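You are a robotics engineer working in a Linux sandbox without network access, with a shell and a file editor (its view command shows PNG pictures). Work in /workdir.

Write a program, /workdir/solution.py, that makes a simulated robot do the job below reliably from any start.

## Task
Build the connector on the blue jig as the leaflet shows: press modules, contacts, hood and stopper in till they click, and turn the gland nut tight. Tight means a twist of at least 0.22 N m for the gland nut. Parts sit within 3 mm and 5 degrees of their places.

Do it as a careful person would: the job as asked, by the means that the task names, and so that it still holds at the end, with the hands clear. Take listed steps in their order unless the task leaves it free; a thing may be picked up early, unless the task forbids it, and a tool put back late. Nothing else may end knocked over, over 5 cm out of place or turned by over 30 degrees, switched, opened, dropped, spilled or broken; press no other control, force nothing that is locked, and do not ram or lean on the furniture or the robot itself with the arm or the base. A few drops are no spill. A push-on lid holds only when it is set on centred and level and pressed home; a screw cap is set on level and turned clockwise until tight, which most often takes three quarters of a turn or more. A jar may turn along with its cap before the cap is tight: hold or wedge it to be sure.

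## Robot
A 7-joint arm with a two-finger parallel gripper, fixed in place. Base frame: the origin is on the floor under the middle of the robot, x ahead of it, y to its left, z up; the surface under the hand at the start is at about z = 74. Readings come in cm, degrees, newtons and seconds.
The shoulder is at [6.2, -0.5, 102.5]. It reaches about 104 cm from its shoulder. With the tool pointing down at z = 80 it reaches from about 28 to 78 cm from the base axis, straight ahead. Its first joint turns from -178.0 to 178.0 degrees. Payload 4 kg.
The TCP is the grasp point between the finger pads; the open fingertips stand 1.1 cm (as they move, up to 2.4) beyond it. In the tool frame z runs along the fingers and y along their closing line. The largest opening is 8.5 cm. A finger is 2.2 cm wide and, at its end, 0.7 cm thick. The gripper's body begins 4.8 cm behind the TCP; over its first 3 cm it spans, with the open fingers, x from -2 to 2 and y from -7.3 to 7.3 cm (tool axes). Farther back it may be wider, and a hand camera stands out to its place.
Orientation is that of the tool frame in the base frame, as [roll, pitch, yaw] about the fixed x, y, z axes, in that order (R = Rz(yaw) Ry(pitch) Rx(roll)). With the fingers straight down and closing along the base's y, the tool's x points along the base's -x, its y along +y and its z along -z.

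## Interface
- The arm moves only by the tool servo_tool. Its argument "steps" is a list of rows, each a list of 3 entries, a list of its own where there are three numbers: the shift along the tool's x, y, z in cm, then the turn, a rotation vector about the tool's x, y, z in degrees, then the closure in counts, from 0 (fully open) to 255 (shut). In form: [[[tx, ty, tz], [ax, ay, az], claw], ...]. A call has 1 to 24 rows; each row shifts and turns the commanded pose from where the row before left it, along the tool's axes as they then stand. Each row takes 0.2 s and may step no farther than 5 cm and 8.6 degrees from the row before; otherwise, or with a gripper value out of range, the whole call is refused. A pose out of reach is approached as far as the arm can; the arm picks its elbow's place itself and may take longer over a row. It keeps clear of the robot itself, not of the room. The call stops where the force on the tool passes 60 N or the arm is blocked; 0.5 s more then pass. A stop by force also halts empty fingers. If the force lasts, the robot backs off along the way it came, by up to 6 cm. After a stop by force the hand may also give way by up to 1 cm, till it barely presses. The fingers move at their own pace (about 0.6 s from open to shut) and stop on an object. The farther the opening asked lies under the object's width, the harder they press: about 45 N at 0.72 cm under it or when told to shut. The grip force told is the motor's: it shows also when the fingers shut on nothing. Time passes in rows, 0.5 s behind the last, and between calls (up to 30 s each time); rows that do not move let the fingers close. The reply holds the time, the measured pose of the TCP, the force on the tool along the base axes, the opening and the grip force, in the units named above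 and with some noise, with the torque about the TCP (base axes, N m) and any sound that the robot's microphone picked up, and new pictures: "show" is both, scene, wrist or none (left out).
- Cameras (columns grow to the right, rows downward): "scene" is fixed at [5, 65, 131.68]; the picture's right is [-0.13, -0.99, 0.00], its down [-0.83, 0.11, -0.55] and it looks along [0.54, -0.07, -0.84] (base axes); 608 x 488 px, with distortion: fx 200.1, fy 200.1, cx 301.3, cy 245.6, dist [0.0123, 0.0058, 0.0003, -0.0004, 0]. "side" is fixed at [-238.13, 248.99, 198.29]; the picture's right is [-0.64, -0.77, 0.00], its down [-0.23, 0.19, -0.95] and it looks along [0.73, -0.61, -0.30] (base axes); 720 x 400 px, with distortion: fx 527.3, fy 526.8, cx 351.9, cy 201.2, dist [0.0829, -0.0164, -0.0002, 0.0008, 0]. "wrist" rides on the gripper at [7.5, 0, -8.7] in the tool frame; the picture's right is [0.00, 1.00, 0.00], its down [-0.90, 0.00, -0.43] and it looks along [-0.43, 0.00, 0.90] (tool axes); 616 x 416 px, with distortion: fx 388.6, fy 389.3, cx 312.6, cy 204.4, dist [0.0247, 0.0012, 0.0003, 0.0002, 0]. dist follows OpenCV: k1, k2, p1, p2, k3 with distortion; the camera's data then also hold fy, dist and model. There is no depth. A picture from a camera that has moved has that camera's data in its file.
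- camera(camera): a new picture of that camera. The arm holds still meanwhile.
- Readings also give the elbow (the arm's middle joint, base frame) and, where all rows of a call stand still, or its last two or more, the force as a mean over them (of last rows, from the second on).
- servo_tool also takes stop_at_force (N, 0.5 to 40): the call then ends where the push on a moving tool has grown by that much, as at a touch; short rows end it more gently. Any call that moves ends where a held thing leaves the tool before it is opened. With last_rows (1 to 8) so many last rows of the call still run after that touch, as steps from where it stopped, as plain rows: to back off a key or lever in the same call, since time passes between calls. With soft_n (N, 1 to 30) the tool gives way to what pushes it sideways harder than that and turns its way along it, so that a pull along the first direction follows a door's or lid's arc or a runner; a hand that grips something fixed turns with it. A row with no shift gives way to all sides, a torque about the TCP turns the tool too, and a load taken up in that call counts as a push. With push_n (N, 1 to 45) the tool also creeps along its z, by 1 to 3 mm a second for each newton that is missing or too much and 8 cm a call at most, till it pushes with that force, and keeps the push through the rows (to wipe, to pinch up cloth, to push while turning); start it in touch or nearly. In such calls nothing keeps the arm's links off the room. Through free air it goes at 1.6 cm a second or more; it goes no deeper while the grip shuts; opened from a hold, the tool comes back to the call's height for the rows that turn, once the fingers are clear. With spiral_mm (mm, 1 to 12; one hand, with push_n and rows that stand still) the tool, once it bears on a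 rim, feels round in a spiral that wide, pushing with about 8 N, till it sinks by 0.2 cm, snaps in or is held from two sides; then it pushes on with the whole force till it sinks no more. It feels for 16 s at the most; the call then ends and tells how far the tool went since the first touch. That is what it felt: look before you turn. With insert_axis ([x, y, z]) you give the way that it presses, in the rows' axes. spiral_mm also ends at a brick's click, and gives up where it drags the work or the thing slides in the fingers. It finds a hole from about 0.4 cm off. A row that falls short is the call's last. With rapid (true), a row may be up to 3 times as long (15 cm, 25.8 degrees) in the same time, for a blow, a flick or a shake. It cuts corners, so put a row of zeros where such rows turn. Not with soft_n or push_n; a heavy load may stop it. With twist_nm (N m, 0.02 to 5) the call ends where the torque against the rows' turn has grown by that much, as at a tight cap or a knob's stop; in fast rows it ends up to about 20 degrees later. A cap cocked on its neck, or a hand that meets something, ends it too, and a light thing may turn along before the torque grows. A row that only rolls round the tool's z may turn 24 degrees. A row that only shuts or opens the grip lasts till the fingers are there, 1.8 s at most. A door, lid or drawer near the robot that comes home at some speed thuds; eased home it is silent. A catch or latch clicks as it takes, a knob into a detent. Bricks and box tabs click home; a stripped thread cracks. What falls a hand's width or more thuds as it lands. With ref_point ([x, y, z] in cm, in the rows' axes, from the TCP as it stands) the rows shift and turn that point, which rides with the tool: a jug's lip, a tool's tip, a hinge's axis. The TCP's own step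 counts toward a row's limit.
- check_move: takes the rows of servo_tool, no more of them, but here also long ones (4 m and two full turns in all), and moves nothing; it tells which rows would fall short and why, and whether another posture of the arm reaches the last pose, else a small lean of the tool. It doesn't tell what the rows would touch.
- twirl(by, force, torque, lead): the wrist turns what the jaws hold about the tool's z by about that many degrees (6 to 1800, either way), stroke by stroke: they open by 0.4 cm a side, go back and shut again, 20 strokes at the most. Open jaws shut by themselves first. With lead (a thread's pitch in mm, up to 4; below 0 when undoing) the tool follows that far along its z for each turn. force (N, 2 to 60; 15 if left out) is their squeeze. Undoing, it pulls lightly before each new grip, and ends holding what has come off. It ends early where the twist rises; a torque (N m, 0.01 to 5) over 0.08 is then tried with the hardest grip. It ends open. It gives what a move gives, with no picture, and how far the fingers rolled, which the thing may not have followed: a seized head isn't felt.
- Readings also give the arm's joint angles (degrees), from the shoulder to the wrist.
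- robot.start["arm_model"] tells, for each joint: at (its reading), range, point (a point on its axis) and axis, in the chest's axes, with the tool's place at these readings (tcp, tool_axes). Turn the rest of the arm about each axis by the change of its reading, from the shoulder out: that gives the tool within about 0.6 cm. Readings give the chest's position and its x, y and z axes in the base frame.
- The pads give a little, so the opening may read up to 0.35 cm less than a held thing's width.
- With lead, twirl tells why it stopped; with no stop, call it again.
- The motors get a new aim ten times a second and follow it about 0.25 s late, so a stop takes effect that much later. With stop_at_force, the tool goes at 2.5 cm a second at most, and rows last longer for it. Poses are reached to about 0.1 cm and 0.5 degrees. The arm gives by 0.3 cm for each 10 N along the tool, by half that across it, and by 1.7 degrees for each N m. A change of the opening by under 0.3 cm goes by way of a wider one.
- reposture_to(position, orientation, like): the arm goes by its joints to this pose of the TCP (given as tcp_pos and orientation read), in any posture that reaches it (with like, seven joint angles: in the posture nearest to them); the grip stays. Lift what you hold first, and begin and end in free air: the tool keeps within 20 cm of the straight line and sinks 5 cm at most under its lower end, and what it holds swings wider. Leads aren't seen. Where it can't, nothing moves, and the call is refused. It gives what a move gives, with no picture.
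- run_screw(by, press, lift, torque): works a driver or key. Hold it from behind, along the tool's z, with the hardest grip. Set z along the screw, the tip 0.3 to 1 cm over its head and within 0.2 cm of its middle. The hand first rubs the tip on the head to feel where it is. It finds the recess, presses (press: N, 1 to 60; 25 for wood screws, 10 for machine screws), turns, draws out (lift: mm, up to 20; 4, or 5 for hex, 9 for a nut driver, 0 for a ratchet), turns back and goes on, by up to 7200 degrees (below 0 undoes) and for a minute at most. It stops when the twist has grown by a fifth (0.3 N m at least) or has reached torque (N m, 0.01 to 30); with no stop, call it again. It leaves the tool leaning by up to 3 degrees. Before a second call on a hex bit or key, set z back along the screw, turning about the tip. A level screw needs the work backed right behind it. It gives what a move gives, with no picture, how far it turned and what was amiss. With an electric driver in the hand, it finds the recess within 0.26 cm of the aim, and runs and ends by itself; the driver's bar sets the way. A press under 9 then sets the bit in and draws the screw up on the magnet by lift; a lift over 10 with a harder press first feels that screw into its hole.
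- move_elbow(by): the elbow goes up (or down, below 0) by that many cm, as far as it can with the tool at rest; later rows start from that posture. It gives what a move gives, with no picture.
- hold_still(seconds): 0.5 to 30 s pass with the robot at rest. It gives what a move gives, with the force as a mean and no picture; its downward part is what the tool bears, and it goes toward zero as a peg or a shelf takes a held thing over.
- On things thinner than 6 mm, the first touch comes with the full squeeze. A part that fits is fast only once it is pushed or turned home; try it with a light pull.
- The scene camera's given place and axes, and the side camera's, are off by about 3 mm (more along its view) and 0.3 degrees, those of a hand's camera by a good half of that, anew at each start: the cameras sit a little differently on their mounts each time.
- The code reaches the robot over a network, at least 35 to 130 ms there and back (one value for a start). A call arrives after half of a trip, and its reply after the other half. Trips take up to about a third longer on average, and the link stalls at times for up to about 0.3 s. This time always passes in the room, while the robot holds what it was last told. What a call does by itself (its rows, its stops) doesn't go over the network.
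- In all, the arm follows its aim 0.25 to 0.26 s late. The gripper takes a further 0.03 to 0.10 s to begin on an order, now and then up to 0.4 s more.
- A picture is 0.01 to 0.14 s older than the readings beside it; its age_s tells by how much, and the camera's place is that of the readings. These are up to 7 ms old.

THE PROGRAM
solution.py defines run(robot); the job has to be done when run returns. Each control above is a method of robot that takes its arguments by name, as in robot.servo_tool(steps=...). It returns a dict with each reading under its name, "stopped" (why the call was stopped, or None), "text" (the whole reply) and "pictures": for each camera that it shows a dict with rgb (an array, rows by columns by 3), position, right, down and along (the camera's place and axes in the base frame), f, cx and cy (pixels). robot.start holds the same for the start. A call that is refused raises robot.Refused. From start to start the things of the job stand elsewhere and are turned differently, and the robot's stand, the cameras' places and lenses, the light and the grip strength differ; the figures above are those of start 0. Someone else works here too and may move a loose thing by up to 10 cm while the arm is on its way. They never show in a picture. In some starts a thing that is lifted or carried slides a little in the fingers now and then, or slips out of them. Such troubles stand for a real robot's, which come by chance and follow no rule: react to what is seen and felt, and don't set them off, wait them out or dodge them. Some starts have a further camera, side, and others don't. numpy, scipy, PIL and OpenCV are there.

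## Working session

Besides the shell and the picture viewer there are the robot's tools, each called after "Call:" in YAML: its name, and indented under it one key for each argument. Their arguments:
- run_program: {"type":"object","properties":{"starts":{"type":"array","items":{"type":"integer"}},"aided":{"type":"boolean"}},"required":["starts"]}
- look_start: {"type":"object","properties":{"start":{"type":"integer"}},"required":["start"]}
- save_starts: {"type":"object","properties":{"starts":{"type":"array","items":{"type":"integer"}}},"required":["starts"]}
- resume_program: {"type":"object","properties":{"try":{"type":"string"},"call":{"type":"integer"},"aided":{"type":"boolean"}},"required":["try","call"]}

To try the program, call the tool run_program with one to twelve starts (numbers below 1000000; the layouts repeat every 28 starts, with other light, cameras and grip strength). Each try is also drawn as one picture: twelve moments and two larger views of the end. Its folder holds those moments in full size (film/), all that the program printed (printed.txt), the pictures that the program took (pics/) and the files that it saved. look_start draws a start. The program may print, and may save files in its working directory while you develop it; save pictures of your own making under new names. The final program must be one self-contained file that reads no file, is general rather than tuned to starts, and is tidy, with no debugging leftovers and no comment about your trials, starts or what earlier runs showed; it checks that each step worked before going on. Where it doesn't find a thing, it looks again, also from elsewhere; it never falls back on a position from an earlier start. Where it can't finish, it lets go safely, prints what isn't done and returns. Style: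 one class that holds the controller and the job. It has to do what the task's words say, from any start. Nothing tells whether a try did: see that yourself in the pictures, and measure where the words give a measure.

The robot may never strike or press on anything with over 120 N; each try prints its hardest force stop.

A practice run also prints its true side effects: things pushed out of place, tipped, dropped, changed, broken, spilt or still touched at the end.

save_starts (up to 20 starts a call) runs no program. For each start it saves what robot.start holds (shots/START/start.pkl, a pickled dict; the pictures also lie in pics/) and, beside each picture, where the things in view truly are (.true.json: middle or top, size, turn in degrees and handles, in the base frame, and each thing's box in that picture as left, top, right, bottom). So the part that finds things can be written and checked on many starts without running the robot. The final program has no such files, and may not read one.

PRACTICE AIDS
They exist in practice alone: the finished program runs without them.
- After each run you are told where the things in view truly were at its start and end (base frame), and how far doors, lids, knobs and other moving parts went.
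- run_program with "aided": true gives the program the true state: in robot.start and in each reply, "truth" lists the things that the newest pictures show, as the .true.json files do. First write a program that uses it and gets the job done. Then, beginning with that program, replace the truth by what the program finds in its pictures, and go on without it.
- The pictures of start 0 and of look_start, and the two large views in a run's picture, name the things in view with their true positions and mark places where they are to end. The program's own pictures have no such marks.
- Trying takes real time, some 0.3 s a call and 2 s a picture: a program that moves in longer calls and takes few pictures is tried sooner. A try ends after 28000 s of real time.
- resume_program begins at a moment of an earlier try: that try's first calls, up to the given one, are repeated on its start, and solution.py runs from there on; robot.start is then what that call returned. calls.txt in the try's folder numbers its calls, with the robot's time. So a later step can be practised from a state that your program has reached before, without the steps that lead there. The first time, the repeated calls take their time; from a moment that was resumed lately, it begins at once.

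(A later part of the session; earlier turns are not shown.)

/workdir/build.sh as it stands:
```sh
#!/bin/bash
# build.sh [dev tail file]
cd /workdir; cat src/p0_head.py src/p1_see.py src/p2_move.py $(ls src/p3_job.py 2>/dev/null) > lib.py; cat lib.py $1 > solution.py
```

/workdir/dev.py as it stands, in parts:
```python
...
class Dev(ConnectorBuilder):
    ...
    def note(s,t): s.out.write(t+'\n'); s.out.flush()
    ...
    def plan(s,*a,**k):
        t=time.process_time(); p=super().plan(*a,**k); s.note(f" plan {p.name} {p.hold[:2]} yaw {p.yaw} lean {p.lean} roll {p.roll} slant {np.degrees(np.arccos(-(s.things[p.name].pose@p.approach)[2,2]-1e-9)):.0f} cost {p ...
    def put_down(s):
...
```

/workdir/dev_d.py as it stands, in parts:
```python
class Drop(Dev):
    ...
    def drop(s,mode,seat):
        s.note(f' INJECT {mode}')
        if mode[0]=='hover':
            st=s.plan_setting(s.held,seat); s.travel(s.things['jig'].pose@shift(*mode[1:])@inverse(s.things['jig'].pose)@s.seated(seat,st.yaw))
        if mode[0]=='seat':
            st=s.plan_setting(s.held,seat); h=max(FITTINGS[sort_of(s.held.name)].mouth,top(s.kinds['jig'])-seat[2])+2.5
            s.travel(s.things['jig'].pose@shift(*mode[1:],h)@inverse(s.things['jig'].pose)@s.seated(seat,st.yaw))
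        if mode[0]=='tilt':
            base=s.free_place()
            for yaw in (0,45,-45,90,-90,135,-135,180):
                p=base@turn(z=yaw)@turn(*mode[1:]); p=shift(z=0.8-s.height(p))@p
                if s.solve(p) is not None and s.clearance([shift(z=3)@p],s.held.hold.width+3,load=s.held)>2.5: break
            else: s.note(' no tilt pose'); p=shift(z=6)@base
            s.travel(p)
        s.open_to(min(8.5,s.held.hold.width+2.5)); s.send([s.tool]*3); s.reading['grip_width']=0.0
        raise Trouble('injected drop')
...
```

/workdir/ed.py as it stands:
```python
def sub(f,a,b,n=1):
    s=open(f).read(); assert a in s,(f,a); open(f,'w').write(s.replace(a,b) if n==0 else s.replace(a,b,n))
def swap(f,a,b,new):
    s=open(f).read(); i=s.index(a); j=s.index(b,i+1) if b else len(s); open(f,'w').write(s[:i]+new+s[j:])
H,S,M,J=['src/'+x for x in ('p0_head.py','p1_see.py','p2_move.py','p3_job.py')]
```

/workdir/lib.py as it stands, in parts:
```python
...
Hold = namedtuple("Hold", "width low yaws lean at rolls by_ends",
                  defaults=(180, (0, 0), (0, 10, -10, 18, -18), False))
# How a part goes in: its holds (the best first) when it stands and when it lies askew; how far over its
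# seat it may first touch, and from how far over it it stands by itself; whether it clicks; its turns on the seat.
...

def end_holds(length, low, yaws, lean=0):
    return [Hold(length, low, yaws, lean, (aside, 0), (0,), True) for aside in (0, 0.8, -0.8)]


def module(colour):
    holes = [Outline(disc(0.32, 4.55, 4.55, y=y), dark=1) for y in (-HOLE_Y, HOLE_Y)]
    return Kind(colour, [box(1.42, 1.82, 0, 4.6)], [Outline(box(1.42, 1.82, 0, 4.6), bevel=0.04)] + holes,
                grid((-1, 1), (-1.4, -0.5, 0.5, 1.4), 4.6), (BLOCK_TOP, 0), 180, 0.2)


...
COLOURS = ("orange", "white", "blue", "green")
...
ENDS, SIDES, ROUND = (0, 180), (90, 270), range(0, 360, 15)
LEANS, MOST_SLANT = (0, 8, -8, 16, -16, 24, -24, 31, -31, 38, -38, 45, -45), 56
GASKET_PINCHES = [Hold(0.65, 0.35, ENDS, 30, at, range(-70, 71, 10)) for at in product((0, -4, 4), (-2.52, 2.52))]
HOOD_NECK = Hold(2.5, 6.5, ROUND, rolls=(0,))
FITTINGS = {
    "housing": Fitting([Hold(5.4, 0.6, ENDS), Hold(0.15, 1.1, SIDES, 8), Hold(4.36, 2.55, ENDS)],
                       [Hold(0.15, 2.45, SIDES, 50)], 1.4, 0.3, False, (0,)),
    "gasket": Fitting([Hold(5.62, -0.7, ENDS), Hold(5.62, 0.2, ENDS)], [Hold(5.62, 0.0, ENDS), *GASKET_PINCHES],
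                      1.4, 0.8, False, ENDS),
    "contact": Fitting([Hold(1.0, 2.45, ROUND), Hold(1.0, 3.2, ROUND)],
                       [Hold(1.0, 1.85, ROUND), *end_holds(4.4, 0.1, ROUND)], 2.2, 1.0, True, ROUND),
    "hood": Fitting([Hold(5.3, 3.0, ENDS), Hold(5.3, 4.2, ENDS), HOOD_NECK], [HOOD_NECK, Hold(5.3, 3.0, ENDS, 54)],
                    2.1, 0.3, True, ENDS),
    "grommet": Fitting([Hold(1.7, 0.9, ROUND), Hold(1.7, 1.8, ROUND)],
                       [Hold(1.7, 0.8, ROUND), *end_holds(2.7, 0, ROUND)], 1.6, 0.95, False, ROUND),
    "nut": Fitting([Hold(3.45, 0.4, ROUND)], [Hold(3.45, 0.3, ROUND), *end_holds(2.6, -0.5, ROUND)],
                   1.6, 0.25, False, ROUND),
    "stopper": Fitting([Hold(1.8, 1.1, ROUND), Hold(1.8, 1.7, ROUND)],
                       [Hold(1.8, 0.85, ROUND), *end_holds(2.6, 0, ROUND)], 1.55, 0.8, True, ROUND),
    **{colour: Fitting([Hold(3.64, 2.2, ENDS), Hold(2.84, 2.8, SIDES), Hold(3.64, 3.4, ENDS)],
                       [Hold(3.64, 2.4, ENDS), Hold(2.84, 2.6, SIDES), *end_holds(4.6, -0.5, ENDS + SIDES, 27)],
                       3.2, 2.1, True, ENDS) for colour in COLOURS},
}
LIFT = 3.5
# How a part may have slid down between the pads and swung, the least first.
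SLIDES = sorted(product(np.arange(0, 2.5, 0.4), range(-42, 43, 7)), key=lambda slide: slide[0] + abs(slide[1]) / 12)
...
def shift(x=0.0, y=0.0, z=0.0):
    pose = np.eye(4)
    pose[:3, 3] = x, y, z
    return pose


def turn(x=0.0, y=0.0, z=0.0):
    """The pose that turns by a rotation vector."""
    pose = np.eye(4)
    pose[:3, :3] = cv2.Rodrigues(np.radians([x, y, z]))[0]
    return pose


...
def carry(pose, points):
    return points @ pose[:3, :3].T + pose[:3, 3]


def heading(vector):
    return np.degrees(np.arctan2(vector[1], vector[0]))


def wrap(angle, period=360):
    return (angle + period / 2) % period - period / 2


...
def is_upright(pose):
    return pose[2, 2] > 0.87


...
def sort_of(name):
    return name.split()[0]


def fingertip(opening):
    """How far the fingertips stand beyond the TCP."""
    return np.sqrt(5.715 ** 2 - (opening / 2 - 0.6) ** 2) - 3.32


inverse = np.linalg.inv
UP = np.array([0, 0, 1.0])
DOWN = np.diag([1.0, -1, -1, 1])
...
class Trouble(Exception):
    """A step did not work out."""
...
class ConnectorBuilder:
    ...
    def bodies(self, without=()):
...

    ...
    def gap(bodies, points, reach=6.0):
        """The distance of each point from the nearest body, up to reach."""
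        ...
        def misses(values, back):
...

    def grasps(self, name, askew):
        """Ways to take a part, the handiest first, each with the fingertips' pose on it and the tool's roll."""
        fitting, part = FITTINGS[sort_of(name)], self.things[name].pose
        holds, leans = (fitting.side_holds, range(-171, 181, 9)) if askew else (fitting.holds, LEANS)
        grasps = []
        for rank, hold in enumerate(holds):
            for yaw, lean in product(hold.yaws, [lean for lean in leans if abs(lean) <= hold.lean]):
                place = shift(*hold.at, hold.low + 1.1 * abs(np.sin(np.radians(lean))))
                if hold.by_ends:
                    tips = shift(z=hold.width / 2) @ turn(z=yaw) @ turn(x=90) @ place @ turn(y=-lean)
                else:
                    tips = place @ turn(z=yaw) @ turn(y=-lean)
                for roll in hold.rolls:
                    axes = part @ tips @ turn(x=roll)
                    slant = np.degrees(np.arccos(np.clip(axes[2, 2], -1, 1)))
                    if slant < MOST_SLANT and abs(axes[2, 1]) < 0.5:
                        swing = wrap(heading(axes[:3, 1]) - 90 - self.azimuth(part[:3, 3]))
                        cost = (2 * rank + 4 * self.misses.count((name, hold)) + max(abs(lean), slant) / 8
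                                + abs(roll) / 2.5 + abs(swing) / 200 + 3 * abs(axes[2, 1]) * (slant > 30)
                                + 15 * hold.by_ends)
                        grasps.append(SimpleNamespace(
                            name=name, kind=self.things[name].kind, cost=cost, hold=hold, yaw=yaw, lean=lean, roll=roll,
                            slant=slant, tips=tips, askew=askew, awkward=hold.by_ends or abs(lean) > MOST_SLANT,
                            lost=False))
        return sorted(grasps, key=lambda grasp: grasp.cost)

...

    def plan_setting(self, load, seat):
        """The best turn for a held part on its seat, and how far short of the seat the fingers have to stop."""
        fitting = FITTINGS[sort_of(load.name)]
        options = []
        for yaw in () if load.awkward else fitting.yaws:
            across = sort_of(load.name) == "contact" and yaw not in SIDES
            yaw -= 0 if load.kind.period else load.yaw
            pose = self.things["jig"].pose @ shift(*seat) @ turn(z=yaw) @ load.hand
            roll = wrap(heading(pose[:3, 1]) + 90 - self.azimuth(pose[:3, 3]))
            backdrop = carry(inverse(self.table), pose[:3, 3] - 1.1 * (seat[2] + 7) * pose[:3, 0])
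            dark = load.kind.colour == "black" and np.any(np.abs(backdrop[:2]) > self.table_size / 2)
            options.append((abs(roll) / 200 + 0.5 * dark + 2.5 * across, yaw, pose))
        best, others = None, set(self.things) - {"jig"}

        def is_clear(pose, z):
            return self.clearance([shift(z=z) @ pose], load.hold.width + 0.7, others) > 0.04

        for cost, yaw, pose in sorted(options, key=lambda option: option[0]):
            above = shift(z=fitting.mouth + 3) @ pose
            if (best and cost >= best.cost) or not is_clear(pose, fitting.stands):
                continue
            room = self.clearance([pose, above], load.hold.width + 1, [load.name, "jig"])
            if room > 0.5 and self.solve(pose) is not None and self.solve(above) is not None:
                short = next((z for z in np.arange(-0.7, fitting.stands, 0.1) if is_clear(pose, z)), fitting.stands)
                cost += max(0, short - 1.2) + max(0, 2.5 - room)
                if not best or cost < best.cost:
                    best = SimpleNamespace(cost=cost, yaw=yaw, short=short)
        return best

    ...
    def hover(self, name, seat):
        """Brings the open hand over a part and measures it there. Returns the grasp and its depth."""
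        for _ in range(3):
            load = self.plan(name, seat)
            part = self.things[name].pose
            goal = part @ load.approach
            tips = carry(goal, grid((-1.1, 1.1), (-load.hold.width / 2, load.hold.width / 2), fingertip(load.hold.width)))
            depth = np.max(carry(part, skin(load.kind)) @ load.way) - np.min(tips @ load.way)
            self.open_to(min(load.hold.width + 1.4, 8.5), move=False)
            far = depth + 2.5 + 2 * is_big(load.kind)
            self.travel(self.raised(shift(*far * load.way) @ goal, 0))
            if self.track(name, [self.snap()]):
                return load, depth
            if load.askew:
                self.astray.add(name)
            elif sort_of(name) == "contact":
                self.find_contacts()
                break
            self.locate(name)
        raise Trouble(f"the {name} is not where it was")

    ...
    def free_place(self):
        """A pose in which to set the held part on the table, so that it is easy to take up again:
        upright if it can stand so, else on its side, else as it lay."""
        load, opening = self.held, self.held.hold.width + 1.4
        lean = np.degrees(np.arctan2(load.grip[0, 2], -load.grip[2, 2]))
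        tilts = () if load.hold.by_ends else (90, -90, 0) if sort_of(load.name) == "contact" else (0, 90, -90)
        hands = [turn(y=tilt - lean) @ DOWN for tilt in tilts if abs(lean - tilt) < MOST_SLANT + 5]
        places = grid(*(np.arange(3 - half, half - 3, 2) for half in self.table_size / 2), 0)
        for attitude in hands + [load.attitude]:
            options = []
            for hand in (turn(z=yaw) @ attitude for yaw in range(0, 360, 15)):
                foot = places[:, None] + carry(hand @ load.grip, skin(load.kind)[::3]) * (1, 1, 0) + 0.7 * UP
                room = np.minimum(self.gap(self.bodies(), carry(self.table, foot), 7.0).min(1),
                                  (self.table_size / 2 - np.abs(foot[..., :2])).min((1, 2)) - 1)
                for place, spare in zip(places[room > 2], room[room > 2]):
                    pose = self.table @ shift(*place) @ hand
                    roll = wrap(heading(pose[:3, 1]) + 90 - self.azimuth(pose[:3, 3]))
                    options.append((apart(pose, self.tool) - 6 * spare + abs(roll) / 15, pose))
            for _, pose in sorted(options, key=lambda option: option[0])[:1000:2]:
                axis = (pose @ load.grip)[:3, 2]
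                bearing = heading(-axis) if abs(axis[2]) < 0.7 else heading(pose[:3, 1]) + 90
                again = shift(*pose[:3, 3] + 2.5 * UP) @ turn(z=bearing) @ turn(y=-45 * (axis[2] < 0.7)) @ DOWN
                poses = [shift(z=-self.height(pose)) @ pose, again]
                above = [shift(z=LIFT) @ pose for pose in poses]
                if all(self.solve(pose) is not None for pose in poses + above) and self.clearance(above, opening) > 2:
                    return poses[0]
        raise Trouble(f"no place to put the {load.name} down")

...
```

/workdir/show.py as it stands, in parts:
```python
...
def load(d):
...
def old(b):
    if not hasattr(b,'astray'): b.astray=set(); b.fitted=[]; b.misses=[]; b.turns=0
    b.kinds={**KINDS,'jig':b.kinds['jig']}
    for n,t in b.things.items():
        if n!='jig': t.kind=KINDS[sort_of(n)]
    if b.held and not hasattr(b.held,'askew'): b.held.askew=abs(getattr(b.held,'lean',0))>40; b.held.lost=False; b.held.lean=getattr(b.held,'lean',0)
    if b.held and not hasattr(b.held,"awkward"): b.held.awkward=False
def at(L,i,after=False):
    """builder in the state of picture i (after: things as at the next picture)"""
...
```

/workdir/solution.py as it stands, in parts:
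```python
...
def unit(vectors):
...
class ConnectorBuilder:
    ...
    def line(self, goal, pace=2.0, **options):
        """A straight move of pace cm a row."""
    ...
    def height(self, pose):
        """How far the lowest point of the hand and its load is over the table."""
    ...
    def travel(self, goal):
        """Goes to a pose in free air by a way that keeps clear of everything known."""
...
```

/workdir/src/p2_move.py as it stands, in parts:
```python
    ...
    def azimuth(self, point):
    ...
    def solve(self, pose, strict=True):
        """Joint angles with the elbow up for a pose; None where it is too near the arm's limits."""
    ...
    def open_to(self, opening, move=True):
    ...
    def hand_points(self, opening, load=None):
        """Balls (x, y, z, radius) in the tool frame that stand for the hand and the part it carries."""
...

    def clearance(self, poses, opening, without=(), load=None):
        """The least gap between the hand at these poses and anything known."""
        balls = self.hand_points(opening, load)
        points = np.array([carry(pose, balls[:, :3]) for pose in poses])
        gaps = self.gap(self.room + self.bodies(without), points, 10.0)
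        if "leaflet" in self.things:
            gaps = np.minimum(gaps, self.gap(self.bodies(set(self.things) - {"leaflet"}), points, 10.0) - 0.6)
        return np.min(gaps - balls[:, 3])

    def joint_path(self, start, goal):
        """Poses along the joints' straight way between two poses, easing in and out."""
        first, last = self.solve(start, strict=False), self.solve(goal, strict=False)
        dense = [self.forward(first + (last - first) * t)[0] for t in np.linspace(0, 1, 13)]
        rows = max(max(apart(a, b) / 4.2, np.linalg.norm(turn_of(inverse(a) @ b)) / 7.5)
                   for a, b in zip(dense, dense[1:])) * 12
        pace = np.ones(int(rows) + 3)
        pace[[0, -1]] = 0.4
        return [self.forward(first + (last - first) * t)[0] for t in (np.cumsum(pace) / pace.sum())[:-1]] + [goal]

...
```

View /workdir/tmp/a.png

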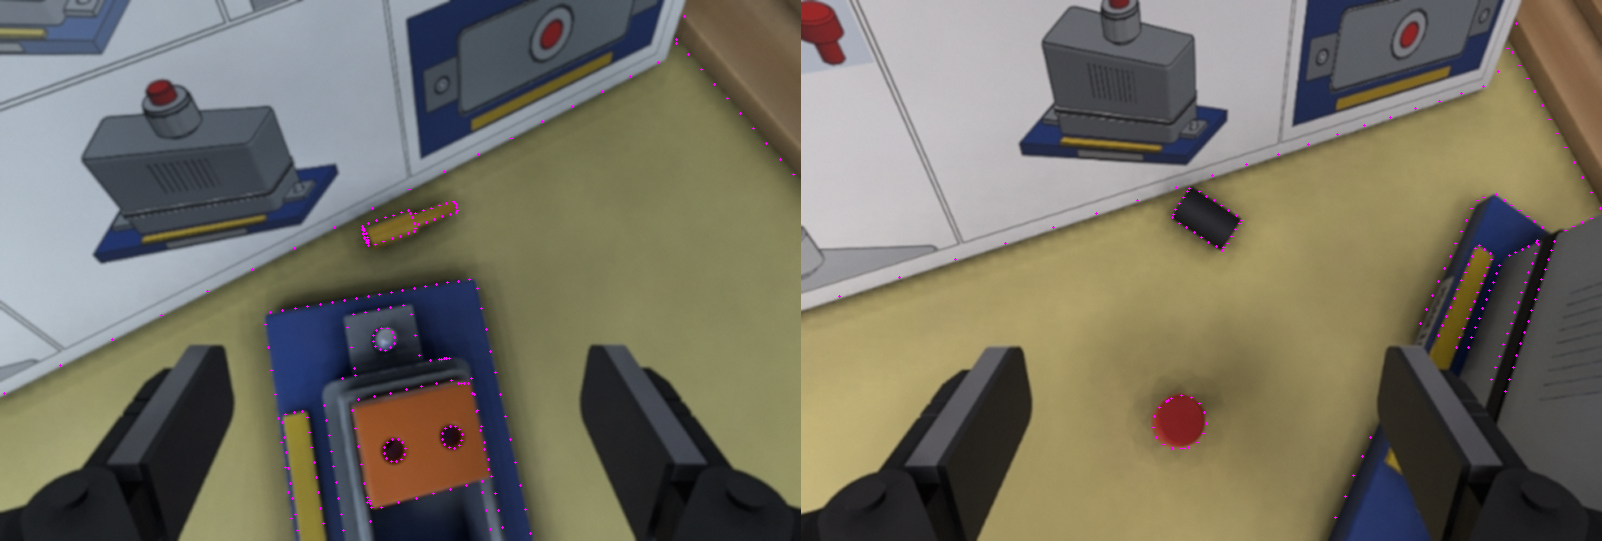

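```bash
cd /workdir && export OMP_NUM_THREADS=1 OPENBLAS_NUM_THREADS=1; python - <<'E'
exec(open('ed.py').read())
swap(H,'# How a part goes in','\n\n\ndef box','''# How a part goes in: its holds (the best first) when it stands, when it lies askew, and to move it out of a
# tight spot; how far over its seat it may first touch, and from how far over it it stands by itself; whether
# it clicks; its turns on the seat.
Fitting = namedtuple("Fitting", "holds side_holds spare_holds mouth stands clicks yaws")''')
swap(H,'def end_holds','def module','''def spare_holds(length, widths, depth, yaws, lean=0):
    """Holds on a part that lies on its side: near its foot, near its top, and with the pads on its two ends."""
    return [Hold(widths[0], -1.2, yaws), Hold(widths[1], length - 1, yaws),
            *(Hold(length, -depth, yaws, lean, (aside, 0), (0,), True) for aside in (0, 0.8, -0.8))]


''')
swap(H,'FITTINGS = {','LIFT = 3.5','''FITTINGS = {
    "housing": Fitting([Hold(5.4, 0.6, ENDS), Hold(0.15, 1.1, SIDES, 8), Hold(4.36, 2.55, ENDS)],
                       [Hold(0.15, 2.45, SIDES, 50)], [], 1.4, 0.3, False, (0,)),
    "gasket": Fitting([Hold(5.62, -0.7, ENDS), Hold(5.62, 0.2, ENDS)], [Hold(5.62, 0.0, ENDS), *GASKET_PINCHES], [],
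                      1.4, 0.8, False, ENDS),
    "contact": Fitting([Hold(1.0, 2.45, ROUND), Hold(1.0, 3.2, ROUND)], [Hold(1.0, 1.85, ROUND)],
                       spare_holds(4.4, (0.54, 1.0), -0.1, ROUND), 2.2, 1.0, True, ROUND),
    "hood": Fitting([Hold(5.3, 3.0, ENDS), Hold(5.3, 4.2, ENDS), HOOD_NECK], [HOOD_NECK, Hold(5.3, 3.0, ENDS, 54)], [],
                    2.1, 0.3, True, ENDS),
    "grommet": Fitting([Hold(1.7, 0.9, ROUND), Hold(1.7, 1.8, ROUND)], [Hold(1.7, 0.8, ROUND)],
                       spare_holds(2.7, (1.7, 1.7), 0, ROUND), 1.6, 0.95, False, ROUND),
    "nut": Fitting([Hold(3.45, 0.4, ROUND)], [Hold(3.45, 0.3, ROUND)], spare_holds(2.6, (3.45, 3.45), 0.5, ROUND),
                   1.6, 0.25, False, ROUND),
    "stopper": Fitting([Hold(1.8, 1.1, ROUND), Hold(1.8, 1.7, ROUND)], [Hold(1.8, 0.85, ROUND)],
                       spare_holds(2.6, (0.78, 1.8), 0, ROUND), 1.55, 0.8, True, ROUND),
    **{colour: Fitting([Hold(3.64, 2.2, ENDS), Hold(2.84, 2.8, SIDES), Hold(3.64, 3.4, ENDS)],
                       [Hold(3.64, 2.4, ENDS), Hold(2.84, 2.6, SIDES)],
                       spare_holds(4.6, (3.64, 3.64), 0.5, ENDS, 27) + spare_holds(4.6, (2.84, 2.84), 0.5, SIDES, 27),
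                       3.2, 2.1, True, ENDS) for colour in COLOURS},
}
''')
swap(M,'    def clearance(','    def joint_path','''    def clearance(self, poses, opening, without=(), load=None, margin=0.6):
        """The least gap between the hand at these poses and anything known; the leaflet is given a margin."""
        balls = self.hand_points(opening, load)
        points = np.array([carry(pose, balls[:, :3]) for pose in poses])
        gaps = np.minimum(self.gap(self.room + self.bodies([*without, "leaflet"]), points, 10.0),
                          self.gap(self.bodies(set(self.things) - {"leaflet"}), points, 10.0) - margin)
        return np.min(gaps - balls[:, 3])

''')
swap(J,'    def grasps(','    def plan_setting','''    def grasps(self, name, askew, tight):
        """Ways to take a part, the handiest first, each with the fingertips' pose on it and the tool's roll."""
        fitting, part = FITTINGS[sort_of(name)], self.things[name].pose
        holds = fitting.side_holds + fitting.spare_holds * tight if askew else fitting.holds
        leans, grasps = range(-171, 181, 9) if askew else LEANS, []
        for rank, hold in enumerate(holds):
            for yaw, lean in product(hold.yaws, [lean for lean in leans if abs(lean) <= hold.lean]):
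                place = shift(*hold.at, hold.low + 1.1 * abs(np.sin(np.radians(lean))))
                tips = shift(z=hold.width / 2) @ turn(z=yaw) @ turn(x=90) @ place if hold.by_ends else place @ turn(z=yaw)
                tips = tips @ turn(y=-lean)
                for roll in hold.rolls:
                    axes = part @ tips @ turn(x=roll)
                    slant = np.degrees(np.arccos(np.clip(axes[2, 2], -1, 1)))
                    if slant < MOST_SLANT and abs(axes[2, 1]) < 0.5:
                        swing = wrap(heading(axes[:3, 1]) - 90 - self.azimuth(part[:3, 3]))
                        cost = (2 * rank + 4 * self.misses.count((name, hold)) + max(abs(lean) * (not tight), slant) / 8
                                + abs(roll) / 2.5 + abs(swing) / 200 + 3 * abs(axes[2, 1]) * (slant > 30))
                        grasps.append(SimpleNamespace(
                            name=name, kind=self.things[name].kind, cost=cost, hold=hold, yaw=yaw, lean=lean, roll=roll,
                            slant=slant, tips=tips, opening=hold.width + (0.7 if tight else 1.4), askew=askew,
                            tight=tight, awkward=tight or abs(lean) > MOST_SLANT, lost=False))
        return sorted(grasps, key=lambda grasp: grasp.cost)

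    def reach_for(self, grasp):
        """Works a grasp out for a part where it is. Returns the hand's way to it, or None if there is no room."""
        part, width, itself = self.things[grasp.name].pose, grasp.hold.width, [grasp.name]
        back = DOWN @ shift(z=-fingertip(width))
        goal = part @ grasp.tips @ turn(x=grasp.roll) @ back
        deeper = 0.0
        if grasp.askew:
            deeper = min(0.6, self.clearance([shift(z=0.5) @ goal], width, itself, margin=-9) - 0.57)
            if deeper + 1.1 * abs(goal[2, 0]) < 0.22:
                return None
        tips = inverse(part) @ shift(z=-deeper) @ part @ grasp.tips
        grasp.hand, grasp.approach = tips @ back, tips @ turn(x=grasp.roll) @ back
        grasp.grip, goal = inverse(grasp.hand), part @ grasp.approach
        grasp.way = -goal[:3, 2] if grasp.askew else UP
        poses = [shift(*far * grasp.way) @ goal for far in (0, 1, 2, LIFT)] + [shift(z=LIFT) @ goal]
        room = self.clearance(poses, grasp.opening, itself, margin=0.0 if grasp.tight else 0.6)
        if room < (0.04 if grasp.askew else 0.13) or any(self.solve(poses[k]) is None for k in (0, -1)):
            return None
        return poses

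    def plan(self, name, seat):
        """Chooses how to hold a part where it is; if it can be, so that it can also be set on its seat."""
        best, settings = None, {}
        for askew, tight in ((False, False), (True, False), (True, True))[not is_upright(self.things[name].pose):]:
            for grasp in self.grasps(name, askew, tight):
                if best and grasp.cost >= best.cost - 0.3:
                    break
                poses = self.reach_for(grasp)
                if not poses:
                    continue
                room = self.clearance(poses, grasp.opening, [name, "block", "rest"])
                grasp.cost += (8 if tight else 2) * max(0, 1 - room)
                key = grasp.hold, grasp.lean, grasp.yaw * bool(grasp.kind.period)
                if seat and key not in settings:
                    settings[key] = self.plan_setting(grasp, seat)
                if seat and settings[key]:
                    grasp.cost += settings[key].cost
                elif seat and not tight:  # it will be put down: stood up, but a contact only laid another way
                    grasp.cost += 12 + (sort_of(name) == "contact") * (grasp.slant - abs(grasp.lean)) / 8
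                best = grasp if not best or grasp.cost < best.cost else best
            if best:
                return best
        raise Trouble(f"no way to hold the {name}")

''')
sub(J,"self.open_to(min(load.hold.width + 1.4, 8.5), move=False)","self.open_to(load.opening, move=False)")
sub(J,"tilts = () if load.hold.by_ends else","tilts = () if load.tight else")
E
./build.sh; sed -i 's/b.held.awkward=False/b.held.awkward=b.held.tight=False/' show.py; python t40.py
```

```text
runs/031_start19
runs/031_start19 no way to hold the contact 6
runs/031_start14
   (2.84, 2.6) (0, 0) False 90 -171 0 9 35.4 None 3s
     put [[-0.0, -0.0, -1.0], [42.45, -9.35, 78.59]]
   (2.84, 2.6) (0, 0) False 270 -126 0 54 31.9 None 4s
     put [[-0.26, -0.97, 0.0], [43.11, -10.7, 75.81]]
   (2.84, 2.6) (0, 0) False 270 -45 0 45 10.8 namespace(cost=2.0298647250775095, yaw=180, short=1.8999999999999997) 0s
runs/032_start38
   (1.7, 0.8) (0, 0) False 180 -81 0 9 9.7 None 6s
     put [[0.3, -0.95, 0.0], [39.8, 22.15, 74.82]]
   (1.7, 0.8) (0, 0) False 180 -45 0 45 7.9 namespace(cost=0.18201834379893028, yaw=15, short=0.09999999999999987) 1s
runs/032_start33
   (2.5, 6.5) (0, 0) False 270 -38 0 25 23.1 None 1s
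     put [[0.0, 0.0, 1.0], [46.89, 23.54, 73.99]]
   (5.3, 3.0) (0, 0) False 0 0 0 0 0.7 namespace(cost=0.3975727342988944, yaw=180, short=-0.7) 0s
runs/032_start34
   (2.5, 6.5) (0, 0) False 90 45 0 31 10.1 namespace(cost=0.43196498267380745, yaw=180, short=-0.7) 1s
True [27.9  33.91] 3s
True [27.89 33.89] 3s
True [27.85 33.96] 2s
True [27.9  33.91] 2s
```

```bash
cd /workdir && export OMP_NUM_THREADS=1 OPENBLAS_NUM_THREADS=1; cat > t41.py <<'E'
from show import *
for d,name in (('runs/031_start19','contact 6'),):
    L=load(d); b,v=at(L,len(L)-1); P=b.things[name].pose; print(b.arm['range'])
    R=[]
    for g in b.grasps(name,True,True):
        if g.roll: continue
        w=g.hold.width; goal=P@g.tips@DOWN@shift(z=-fingertip(w))
        dp=min(0.6, b.clearance([shift(z=0.5) @ goal], w, [name], margin=-9) - 0.57); goal=shift(z=-dp)@goal
        c=[b.clearance([goal],g.opening,[name],margin=0),b.clearance([goal],g.opening,[name],margin=-9),dp+1.1*abs(goal[2,0])]
        R.append((c[0],g.hold[:2],g.hold.at,g.yaw,g.lean,round(g.slant),np.round(c,2),b.solve(goal) is not None, b.solve(goal,False).round()[6] if c[0]>-.1 and c[2]>0.1 else None))
    for r in sorted([r for r in R if r[6][2]>0.1],key=lambda r:-r[0])[:12]: print(r[1:])
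E
python t41.py
```

```text
[[-175.0, 175.0], [-126.0, 126.0], [-175.0, 175.0], [2.0, 145.0], [-175.0, 175.0], [-117.0, 117.0], [-175.0, 175.0]]
((4.4, 0.1), (-0.8, 0), 255, 0, 15, array([0.27, 0.27, 0.14]), False, -27.0)
((4.4, 0.1), (0, 0), 240, 0, 30, array([0.17, 0.17, 0.63]), False, 1.0)
((4.4, 0.1), (0, 0), 255, 0, 15, array([0.13, 0.18, 0.6 ]), False, -25.0)
((0.54, -1.2), (0, 0), 345, 144, 55, array([-0.03, -0.03,  0.34]), False, 178.0)
((0.54, -1.2), (0, 0), 345, 135, 47, array([-0.03, -0.03,  0.34]), False, 178.0)
((0.54, -1.2), (0, 0), 165, -135, 47, array([-0.03, -0.03,  0.34]), True, -2.0)
((0.54, -1.2), (0, 0), 345, 126, 39, array([-0.03, -0.03,  0.34]), False, 177.0)
((0.54, -1.2), (0, 0), 165, -126, 39, array([-0.03, -0.03,  0.34]), True, -3.0)
((0.54, -1.2), (0, 0), 345, 117, 31, array([-0.03, -0.03,  0.33]), False, 175.0)
((0.54, -1.2), (0, 0), 345, 63, 31, array([-0.03, -0.03,  0.33]), True, 8.0)
((0.54, -1.2), (0, 0), 165, -117, 31, array([-0.03, -0.03,  0.33]), True, -5.0)
((0.54, -1.2), (0, 0), 165, -63, 31, array([-0.03, -0.03,  0.33]), False, -172.0)
```

```bash
cd /workdir && export OMP_NUM_THREADS=1 OPENBLAS_NUM_THREADS=1; python - <<'E'
exec(open('ed.py').read())
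sub(J,'''        if room < (0.04 if grasp.askew else 0.13) or any(self.solve(poses[k]) is None for k in (0, -1)):
            return None
        return poses
''','''        if room < (-0.06 if grasp.tight else 0.04 if grasp.askew else 0.13):
            return None
        return poses if all(self.solve(poses[k]) is not None for k in (0, -1)) else None
''')
E
./build.sh; python t40.py 2>&1 | head -5
cat > dev_p.py <<'E'
CAP=900
PLAN={19:([0,2,6],{'contact':[('hover',0,2,6)]}),
 14:([0,1,2,3,4],{'gasket':[('seat',.8,.8)],'white':[('seat',.7,.7)],'blue':[('seat',0,5)]}),
 5:([0,14],{}),
 6:([0,14],{}),
 10:([0,14,15,17],{'grommet':[('foot',0.3,40)],'stopper':[('foot',0.2,0)]}),
 9:([0,2,6,7],{'contact':[('foot',.3,10),0,0,('foot',.2,80)]}),
 11:([0,14,15,16],{'nut':[('foot',0.3,10)]}),
 15:([0,1,2],{}),
}
E
python - <<'E'
s=open('dev_d.py').read()
s=s.replace("        s.open_to(min(8.5,s.held.hold.width+2.5))","""        if mode[0]=='foot':
            Lf=s.things['leaflet'].pose; n=unit(np.cross(Lf[:3,0],UP)); ok=False
            for dx in (0,-5,5,-10,10,-14,14):
              for sl in (45,38,52):
                for yaw in (mode[2]+20,-mode[2]-20,mode[2]+45,-mode[2]-45):
                    p=shift(*(Lf[:3,3]+dx*Lf[:3,0]+3.2*n))@turn(z=heading(-n)+yaw)@turn(y=-sl)@DOWN; p=shift(z=1.0-s.height(p))@p
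                    if not ok and s.solve(p) is not None and s.clearance([p],s.held.hold.width+2.5,load=s.held)>0.2: ok=True; goal=p
            if ok: s.travel(shift(z=3)@goal); s.line(goal)
            else: s.note(' no foot pose')
        s.open_to(min(8.5,s.held.hold.width+2.5))""")
open('dev_d.py','w').write(s)
E
sed -i 's/roll {p.roll} slant/roll {p.roll} tight {p.tight:d} slant/' dev.py
./build.sh "dev.py dev_id.py dev_p.py dev_d.py" && python -c "import ast;ast.parse(open('solution.py').read())"
```

```text
runs/031_start19
   (0.54, -1.2) (0, 0) False 165 -108 0 23 16.1 None 10s
     put [[0.17, -0.98, -0.0], [44.07, -6.97, 74.47]]
   (1.0, 1.85) (0, 0) False 180 -45 0 45 8.3 namespace(cost=0.29139323454150046, yaw=90, short=0.2999999999999998) 0s
runs/031_start14
```

Call:
run_program:
  starts: [19,14,5,6,10,9,11,15]
  aided: true

```text
start 19: the program ran to its end; ended at 771 s after 319 calls; force stops 0; side effects: none; picture: runs/033_start19/film.png
truly, at the start (base frame, cm): connector jig middle [39.3, 7.3, 75.4], turned 161.0 degrees; connector housing middle [49.4, -29.1, 78.1], turned -81.0 degrees; housing gasket middle [40.9, -30.4, 76.5], turned -81.0 degrees; rubber grommet middle [47.7, 45.8, 78.0], turned -92.0 degrees; orange module middle [52.4, 35.2, 79.0], turned -92.0 degrees; power contact middle [37.3, 46.2, 76.7], turned -92.0 degrees; power contact middle [42.5, 46.0, 76.7], turned -92.0 degrees; white module middle [52.9, 45.6, 79.0], turned -92.0 degrees; power contact middle [37.1, 41.0, 76.7], turned -92.0 degrees; power contact middle [42.3, 40.8, 76.7], turned -92.0 degrees; blue module middle [52.2, 30.0, 79.0], turned -92.0 degrees; power contact middle [36.9, 35.8, 76.7], turned -92.0 degrees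; power contact middle [42.1, 35.6, 76.7], turned -92.0 degrees; green module middle [52.7, 40.4, 79.0], turned -92.0 degrees; power contact middle [36.7, 30.6, 76.7], turned -92.0 degrees; power contact middle [41.9, 30.4, 76.7], turned -92.0 degrees
truly, at the end (base frame, cm): connector jig middle [38.5, 7.6, 75.4], turned 160.0 degrees; connector housing middle [38.5, 7.6, 77.3], turned 160.0 degrees; housing gasket middle [40.9, -30.4, 76.5], turned -81.0 degrees; rubber grommet middle [47.7, 45.7, 78.0], turned -92.0 degrees; orange module middle [42.9, 6.0, 78.3], turned 160.0 degrees; power contact middle [37.3, 46.1, 76.7], turned -92.0 degrees; power contact middle [42.5, 45.9, 76.7], turned -92.0 degrees; white module middle [52.9, 45.6, 79.0], turned -92.0 degrees; power contact middle [37.1, 40.9, 76.7], turned -92.0 degrees; power contact middle [42.3, 40.7, 76.7], turned -92.0 degrees; blue module middle [52.3, 30.0, 79.0], turned -92.0 degrees; power contact middle [36.9, 35.7, 76.7], turned -92.0 degrees; power contact middle [42.6, 5.1, 80.7], turned -79.0 degrees; green module middle [52.7, 40.4, 79.0], turned -92.0 degrees; power contact middle [36.7, 30.6, 76.7], turned -92.0 degrees; power contact middle [41.9, 30.4, 76.7], turned -92.0 degrees
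[0, 2, 6] {'contact': [('hover', 0, 2, 6)]}
Trouble: injected drop
Trouble: the contact 5 is not to be found
Trouble: the contact 5 is not to be found
Trouble: the contact 5 is not to be found
Trouble: the contact 5 is not to be found
Trouble: the contact 5 is not to be found
Giving up: the contact could not be fitted. Not fitted: contact

start 14: the program ran to its end; ended at 760 s after 281 calls; force stops 0; side effects: none; picture: runs/033_start14/film.png
truly, at the start (base frame, cm): connector jig middle [39.0, 7.7, 75.4], turned -119.0 degrees; connector housing middle [44.4, -35.3, 78.1], turned -97.0 degrees; housing gasket middle [35.9, -34.2, 76.5], turned -97.0 degrees; orange module middle [48.0, 31.8, 79.0], turned -89.0 degrees; white module middle [47.8, 42.2, 79.0], turned -89.0 degrees; blue module middle [48.1, 26.6, 79.0], turned -89.0 degrees; green module middle [47.9, 37.0, 79.0], turned -89.0 degrees; power contact middle [37.7, 26.5, 76.7], turned -89.0 degrees; connector hood middle [61.8, -36.1, 78.7], turned 41.0 degrees; gland nut middle [42.7, 34.4, 78.0], turned -89.0 degrees; connector leaflet middle [61.1, 0.0, 87.3], turned -88.0 degrees
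truly, at the end (base frame, cm): connector jig middle [39.0, 7.7, 75.4], turned -119.0 degrees; connector housing middle [39.0, 7.7, 77.3], turned -119.0 degrees; housing gasket middle [39.0, 7.7, 78.1], turned 61.0 degrees; orange module middle [41.3, 11.8, 78.3], turned -119.0 degrees; white module middle [39.8, 9.1, 78.3], turned -119.0 degrees; blue module middle [38.2, 6.3, 78.3], turned -119.0 degrees; green module middle [47.9, 37.0, 79.0], turned -89.0 degrees; connector hood middle [61.8, -36.1, 78.7], turned 41.0 degrees; gland nut middle [42.7, 34.4, 78.0], turned -89.0 degrees; connector leaflet middle [61.1, 0.0, 87.3], turned -88.0 degrees; connector parts block middle [40.1, 34.3, 75.6], turned -89.0 degrees; connector shell rest middle [44.4, -35.3, 75.1], turned -97.0 degrees
[0, 1, 2, 3, 4] {'gasket': [('seat', 0.8, 0.8)], 'white': [('seat', 0.7, 0.7)], 'blue': [('seat', 0, 5)]}
Trouble: injected drop
Trouble: injected drop
Trouble: injected drop
The connector is built.

start 5: the program ran to its end; ended at 303 s after 103 calls; force stops 0; side effects: none; picture: runs/033_start5/film.png
truly, at the start (base frame, cm): connector jig middle [33.1, 40.3, 75.4], turned -44.0 degrees; connector housing middle [70.3, 20.3, 78.1], turned -32.0 degrees; housing gasket middle [65.7, 13.0, 76.5], turned -32.0 degrees; rubber grommet middle [9.6, 71.4, 78.0], turned -41.0 degrees; orange module middle [20.9, 68.4, 79.0], turned -41.0 degrees; power contact middle [2.8, 63.6, 76.7], turned -41.0 degrees; power contact middle [6.2, 67.5, 76.7], turned -41.0 degrees; white module middle [13.0, 75.3, 79.0], turned -41.0 degrees; power contact middle [6.7, 60.2, 76.7], turned -41.0 degrees; power contact middle [10.1, 64.1, 76.7], turned -41.0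 degrees; blue module middle [19.1, 62.2, 79.0], turned 51.0 degrees; power contact middle [10.6, 56.7, 76.7], turned -41.0 degrees; power contact middle [14.0, 60.6, 76.7], turned -41.0 degrees; green module middle [17.0, 71.9, 79.0], turned -41.0 degrees; power contact middle [14.5, 53.3, 76.7], turned -41.0 degrees; power contact middle [17.9, 57.2, 76.7], turned -41.0 degrees
truly, at the end (base frame, cm): connector jig middle [33.1, 40.3, 75.4], turned -44.0 degrees; connector housing middle [33.1, 40.3, 77.3], turned -44.0 degrees; housing gasket middle [65.7, 13.0, 76.5], turned -32.0 degrees; orange module middle [20.9, 68.4, 79.0], turned -41.0 degrees; white module middle [13.0, 75.3, 79.0], turned -41.0 degrees; blue module middle [19.1, 62.2, 79.0], turned 51.0 degrees; green module middle [17.0, 71.9, 79.0], turned -41.0 degrees; connector hood middle [33.1, 40.3, 82.5], turned 136.0 degrees; gland nut middle [15.5, 66.3, 78.0], turned -41.0 degrees; connector leaflet middle [49.7, 52.0, 87.3], turned -44.0 degrees; connector parts block middle [13.8, 64.3, 75.6], turned -41.0 degrees; connector shell rest middle [70.3, 20.3, 75.1], turned -32.0 degrees
[0, 14] {}
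Trouble: stopped on the way up: stopped in row 3: the held thing left the tool; the commanded pose is now the measured one
The connector is built.

start 6: the program ran to its end; ended at 209 s after 81 calls; force stops 0; side effects: none; picture: runs/033_start6/film.png
truly, at the start (base frame, cm): connector jig middle [37.3, 32.6, 75.4], turned -140.0 degrees; connector housing middle [49.9, 15.7, 75.9], turned 73.0 degrees; housing gasket middle [69.3, 3.7, 76.5], turned -38.0 degrees; orange module middle [27.6, 56.8, 79.0], turned -47.0 degrees; white module middle [20.5, 64.4, 79.0], turned -47.0 degrees; blue module middle [31.1, 53.0, 79.0], turned -47.0 degrees; green module middle [24.0, 60.6, 79.0], turned -47.0 degrees; connector hood middle [90.2, 14.9, 78.6], turned -97.0 degrees; gland nut middle [22.0, 55.1, 78.0], turned -47.0 degrees; connector shell rest middle [74.6, 10.5, 75.1], turned -38.0 degrees
truly, at the end (base frame, cm): connector jig middle [37.3, 32.6, 75.4], turned -140.0 degrees; connector housing middle [37.3, 32.6, 77.3], turned 40.0 degrees; housing gasket middle [69.3, 3.7, 76.5], turned -38.0 degrees; orange module middle [27.6, 56.8, 79.0], turned -47.0 degrees; white module middle [20.5, 64.4, 79.0], turned -47.0 degrees; blue module middle [31.1, 53.0, 79.0], turned -47.0 degrees; green module middle [24.0, 60.6, 79.0], turned -47.0 degrees; connector hood middle [37.3, 32.6, 82.5], turned 40.0 degrees; gland nut middle [22.0, 55.1, 78.0], turned -47.0 degrees; connector leaflet middle [57.9, 43.7, 87.3], turned -45.0 degrees; connector parts block middle [20.1, 53.3, 75.6], turned -47.0 degrees; connector shell rest middle [74.6, 10.5, 75.1], turned -38.0 degrees
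[0, 14] {}
The connector is built.

start 10: the program ran to its end; ended at 673 s after 288 calls; force stops 0; side effects: none; picture: runs/033_start10/film.png
truly, at the start (base frame, cm): connector jig middle [37.2, -3.8, 75.4], turned 120.0 degrees; connector housing middle [46.5, -30.2, 78.1], turned -101.0 degrees; housing gasket middle [38.1, -28.6, 76.5], turned -101.0 degrees; rubber grommet middle [47.4, 47.3, 78.0], turned -101.0 degrees; orange module middle [50.5, 36.1, 79.0], turned -101.0 degrees; power contact middle [42.3, 48.4, 76.7], turned -101.0 degrees; white module middle [52.5, 46.3, 79.0], turned -101.0 degrees; power contact middle [41.3, 43.3, 76.7], turned -101.0 degrees; blue module middle [49.4, 31.0, 79.0], turned -101.0 degrees; power contact middle [40.3, 38.2, 76.7], turned -101.0 degrees; green module middle [51.5, 41.2, 79.0], turned -101.0 degrees; power contact middle [39.2, 33.1, 76.7], turned -101.0 degrees; connector hood middle [62.6, -36.7, 78.7], turned 118.0 degrees; gland nut middle [45.9, 39.7, 78.0], turned -101.0 degrees; gland stopper middle [43.0, 10.5, 75.3], turned 28.0 degrees; connector parts block middle [43.3, 40.2, 75.6], turned -101.0 degrees
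truly, at the end (base frame, cm): connector jig middle [37.2, -3.8, 75.4], turned 120.0 degrees; connector housing middle [37.2, -3.8, 77.3], turned 120.0 degrees; housing gasket middle [38.1, -28.6, 76.5], turned -101.0 degrees; rubber grommet middle [37.2, -3.8, 86.3], turned -104.0 degrees; white module middle [52.5, 46.3, 79.0], turned -101.0 degrees; blue module middle [49.4, 31.0, 79.0], turned -101.0 degrees; green module middle [51.5, 41.2, 79.0], turned -101.0 degrees; connector hood middle [37.2, -3.8, 82.5], turned 120.0 degrees; gland stopper middle [36.8, -3.8, 88.2], turned 33.0 degrees; connector leaflet middle [61.9, 5.0, 87.3], turned -90.0 degrees; connector shell rest middle [46.5, -30.2, 75.1], turned -101.0 degrees
[0, 14, 15, 17] {'grommet': [('foot', 0.3, 40)], 'stopper': [('foot', 0.2, 0)]}
Trouble: injected drop
Trouble: injected drop
Trouble: the stopper is not home
Trouble: the stopper is not home
Trouble: the stopper has swung in the fingers
The connector is built.

start 9: the program ran to its end; ended at 435 s after 174 calls; force stops 0; side effects: none; picture: runs/033_start9/film.png
truly, at the start (base frame, cm): connector jig middle [38.8, 22.8, 75.4], turned -52.0 degrees; connector housing middle [67.9, 12.0, 78.1], turned -38.0 degrees; housing gasket middle [62.6, 5.2, 76.5], turned -38.0 degrees; orange module middle [27.6, 66.5, 79.0], turned -48.0 degrees; white module middle [20.7, 74.3, 79.0], turned -48.0 degrees; blue module middle [31.0, 62.6, 79.0], turned -48.0 degrees; green module middle [24.1, 70.4, 79.0], turned -48.0 degrees; connector hood middle [73.1, 18.8, 80.2], turned -38.0 degrees; gland nut middle [22.0, 65.0, 78.0], turned -48.0 degrees; connector leaflet middle [52.2, 45.9, 87.3], turned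 -44.0 degrees
truly, at the end (base frame, cm): connector jig middle [38.8, 22.8, 75.4], turned -52.0 degrees; connector housing middle [38.8, 22.8, 77.3], turned -52.0 degrees; housing gasket middle [62.6, 5.2, 76.5], turned -38.0 degrees; orange module middle [35.9, 26.6, 78.3], turned -52.0 degrees; white module middle [20.6, 74.3, 79.0], turned -49.0 degrees; blue module middle [31.0, 62.6, 79.0], turned -49.0 degrees; power contact middle [35.2, 26.0, 80.6], turned -63.0 degrees; green module middle [24.1, 70.4, 79.0], turned -49.0 degrees; power contact middle [36.6, 27.1, 80.6], turned -82.0 degrees; connector hood middle [73.1, 18.8, 80.2], turned -38.0 degrees; gland nut middle [21.9, 65.0, 78.0], turned -49.0 degrees; connector leaflet middle [52.2, 45.9, 87.3], turned -44.0 degrees; connector shell rest middle [67.9, 12.0, 75.1], turned -38.0 degrees
[0, 2, 6, 7] {'contact': [('foot', 0.3, 10), 0, 0, ('foot', 0.2, 80)]}
Trouble: injected drop
The connector is built.

start 11: the program ran to its end; ended at 459 s after 203 calls; force stops 0; side effects: none; picture: runs/033_start11/film.png
truly, at the start (base frame, cm): connector jig middle [31.5, 38.5, 75.4], turned -45.0 degrees; connector housing middle [59.2, 15.6, 78.1], turned -54.0 degrees; housing gasket middle [52.3, 10.5, 76.5], turned -54.0 degrees; rubber grommet middle [6.2, 74.9, 78.0], turned -43.0 degrees; orange module middle [17.3, 71.6, 79.0], turned -43.0 degrees; power contact middle [-0.9, 67.3, 76.7], turned -43.0 degrees; power contact middle [2.6, 71.1, 76.7], turned -43.0 degrees; white module middle [9.7, 78.7, 79.0], turned -43.0 degrees; power contact middle [2.9, 63.7, 76.7], turned -43.0 degrees; power contact middle [6.4, 67.5, 76.7], turned -43.0 degrees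; blue module middle [15.6, 65.9, 79.0], turned -107.0 degrees; power contact middle [6.7, 60.2, 76.7], turned -43.0 degrees; power contact middle [10.2, 64.0, 76.7], turned -43.0 degrees; green module middle [13.5, 75.2, 79.0], turned -43.0 degrees; power contact middle [10.5, 56.7, 76.7], turned -43.0 degrees; power contact middle [14.1, 60.5, 76.7], turned -43.0 degrees
truly, at the end (base frame, cm): connector jig middle [31.5, 38.5, 75.4], turned -45.0 degrees; connector housing middle [31.5, 38.5, 77.3], turned -45.0 degrees; housing gasket middle [52.3, 10.5, 76.5], turned -54.0 degrees; rubber grommet middle [31.5, 38.5, 86.3], turned -24.0 degrees; orange module middle [17.3, 71.6, 79.0], turned -43.0 degrees; power contact middle [-0.9, 67.2, 76.7], turned -43.0 degrees; power contact middle [2.6, 71.1, 76.7], turned -43.0 degrees; white module middle [9.7, 78.7, 79.0], turned -43.0 degrees; power contact middle [2.9, 63.7, 76.7], turned -43.0 degrees; power contact middle [6.4, 67.5, 76.7], turned -43.0 degrees; blue module middle [15.6, 65.9, 79.0], turned -107.0 degrees; power contact middle [6.7, 60.2, 76.7], turned -43.0 degrees; power contact middle [10.3, 64.0, 76.7], turned -43.0 degrees; green module middle [13.5, 75.1, 79.0], turned -43.0 degrees; power contact middle [10.5, 56.6, 76.7], turned -43.0 degrees; power contact middle [14.1, 60.4, 76.7], turned -43.0 degrees
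[0, 14, 15, 16] {'nut': [('foot', 0.3, 10)]}
Trouble: injected drop
The connector is built.

start 15: the program ran to its end; ended at 225 s after 98 calls; force stops 0; side effects: none; picture: runs/033_start15/film.png
truly, at the start (base frame, cm): connector jig middle [28.5, 34.4, 75.4], turned -60.0 degrees; connector housing middle [61.0, 18.6, 78.1], turned -36.0 degrees; housing gasket middle [55.9, 11.7, 76.5], turned -36.0 degrees; orange module middle [16.6, 65.9, 79.0], turned -45.0 degrees; white module middle [9.2, 73.3, 79.0], turned -45.0 degrees; blue module middle [20.2, 62.2, 79.0], turned -45.0 degrees; green module middle [12.9, 69.6, 79.0], turned -45.0 degrees; connector hood middle [74.5, 30.7, 78.5], turned -64.0 degrees; gland nut middle [11.0, 64.1, 78.0], turned -45.0 degrees; connector shell rest middle [61.0, 18.6, 75.1], turned -36.0 degrees; connector leaflet middle [43.8, 50.8, 87.3], turned -45.0 degrees
truly, at the end (base frame, cm): connector jig middle [28.5, 34.4, 75.4], turned -60.0 degrees; connector housing middle [28.5, 34.4, 77.3], turned -60.0 degrees; housing gasket middle [28.5, 34.5, 78.1], turned 120.0 degrees; orange module middle [26.2, 38.5, 78.3], turned -60.0 degrees; white module middle [9.2, 73.3, 79.0], turned -45.0 degrees; blue module middle [20.2, 62.2, 79.0], turned -45.0 degrees; green module middle [12.9, 69.6, 79.0], turned -45.0 degrees; connector hood middle [74.5, 30.7, 78.5], turned -64.0 degrees; gland nut middle [11.0, 64.1, 78.0], turned -45.0 degrees; connector leaflet middle [43.8, 50.8, 87.3], turned -45.0 degrees; connector shell rest middle [61.0, 18.6, 75.1], turned -36.0 degrees; connector parts block middle [9.2, 62.2, 75.6], turned -45.0 degrees
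[0, 1, 2] {}
The connector is built.
```

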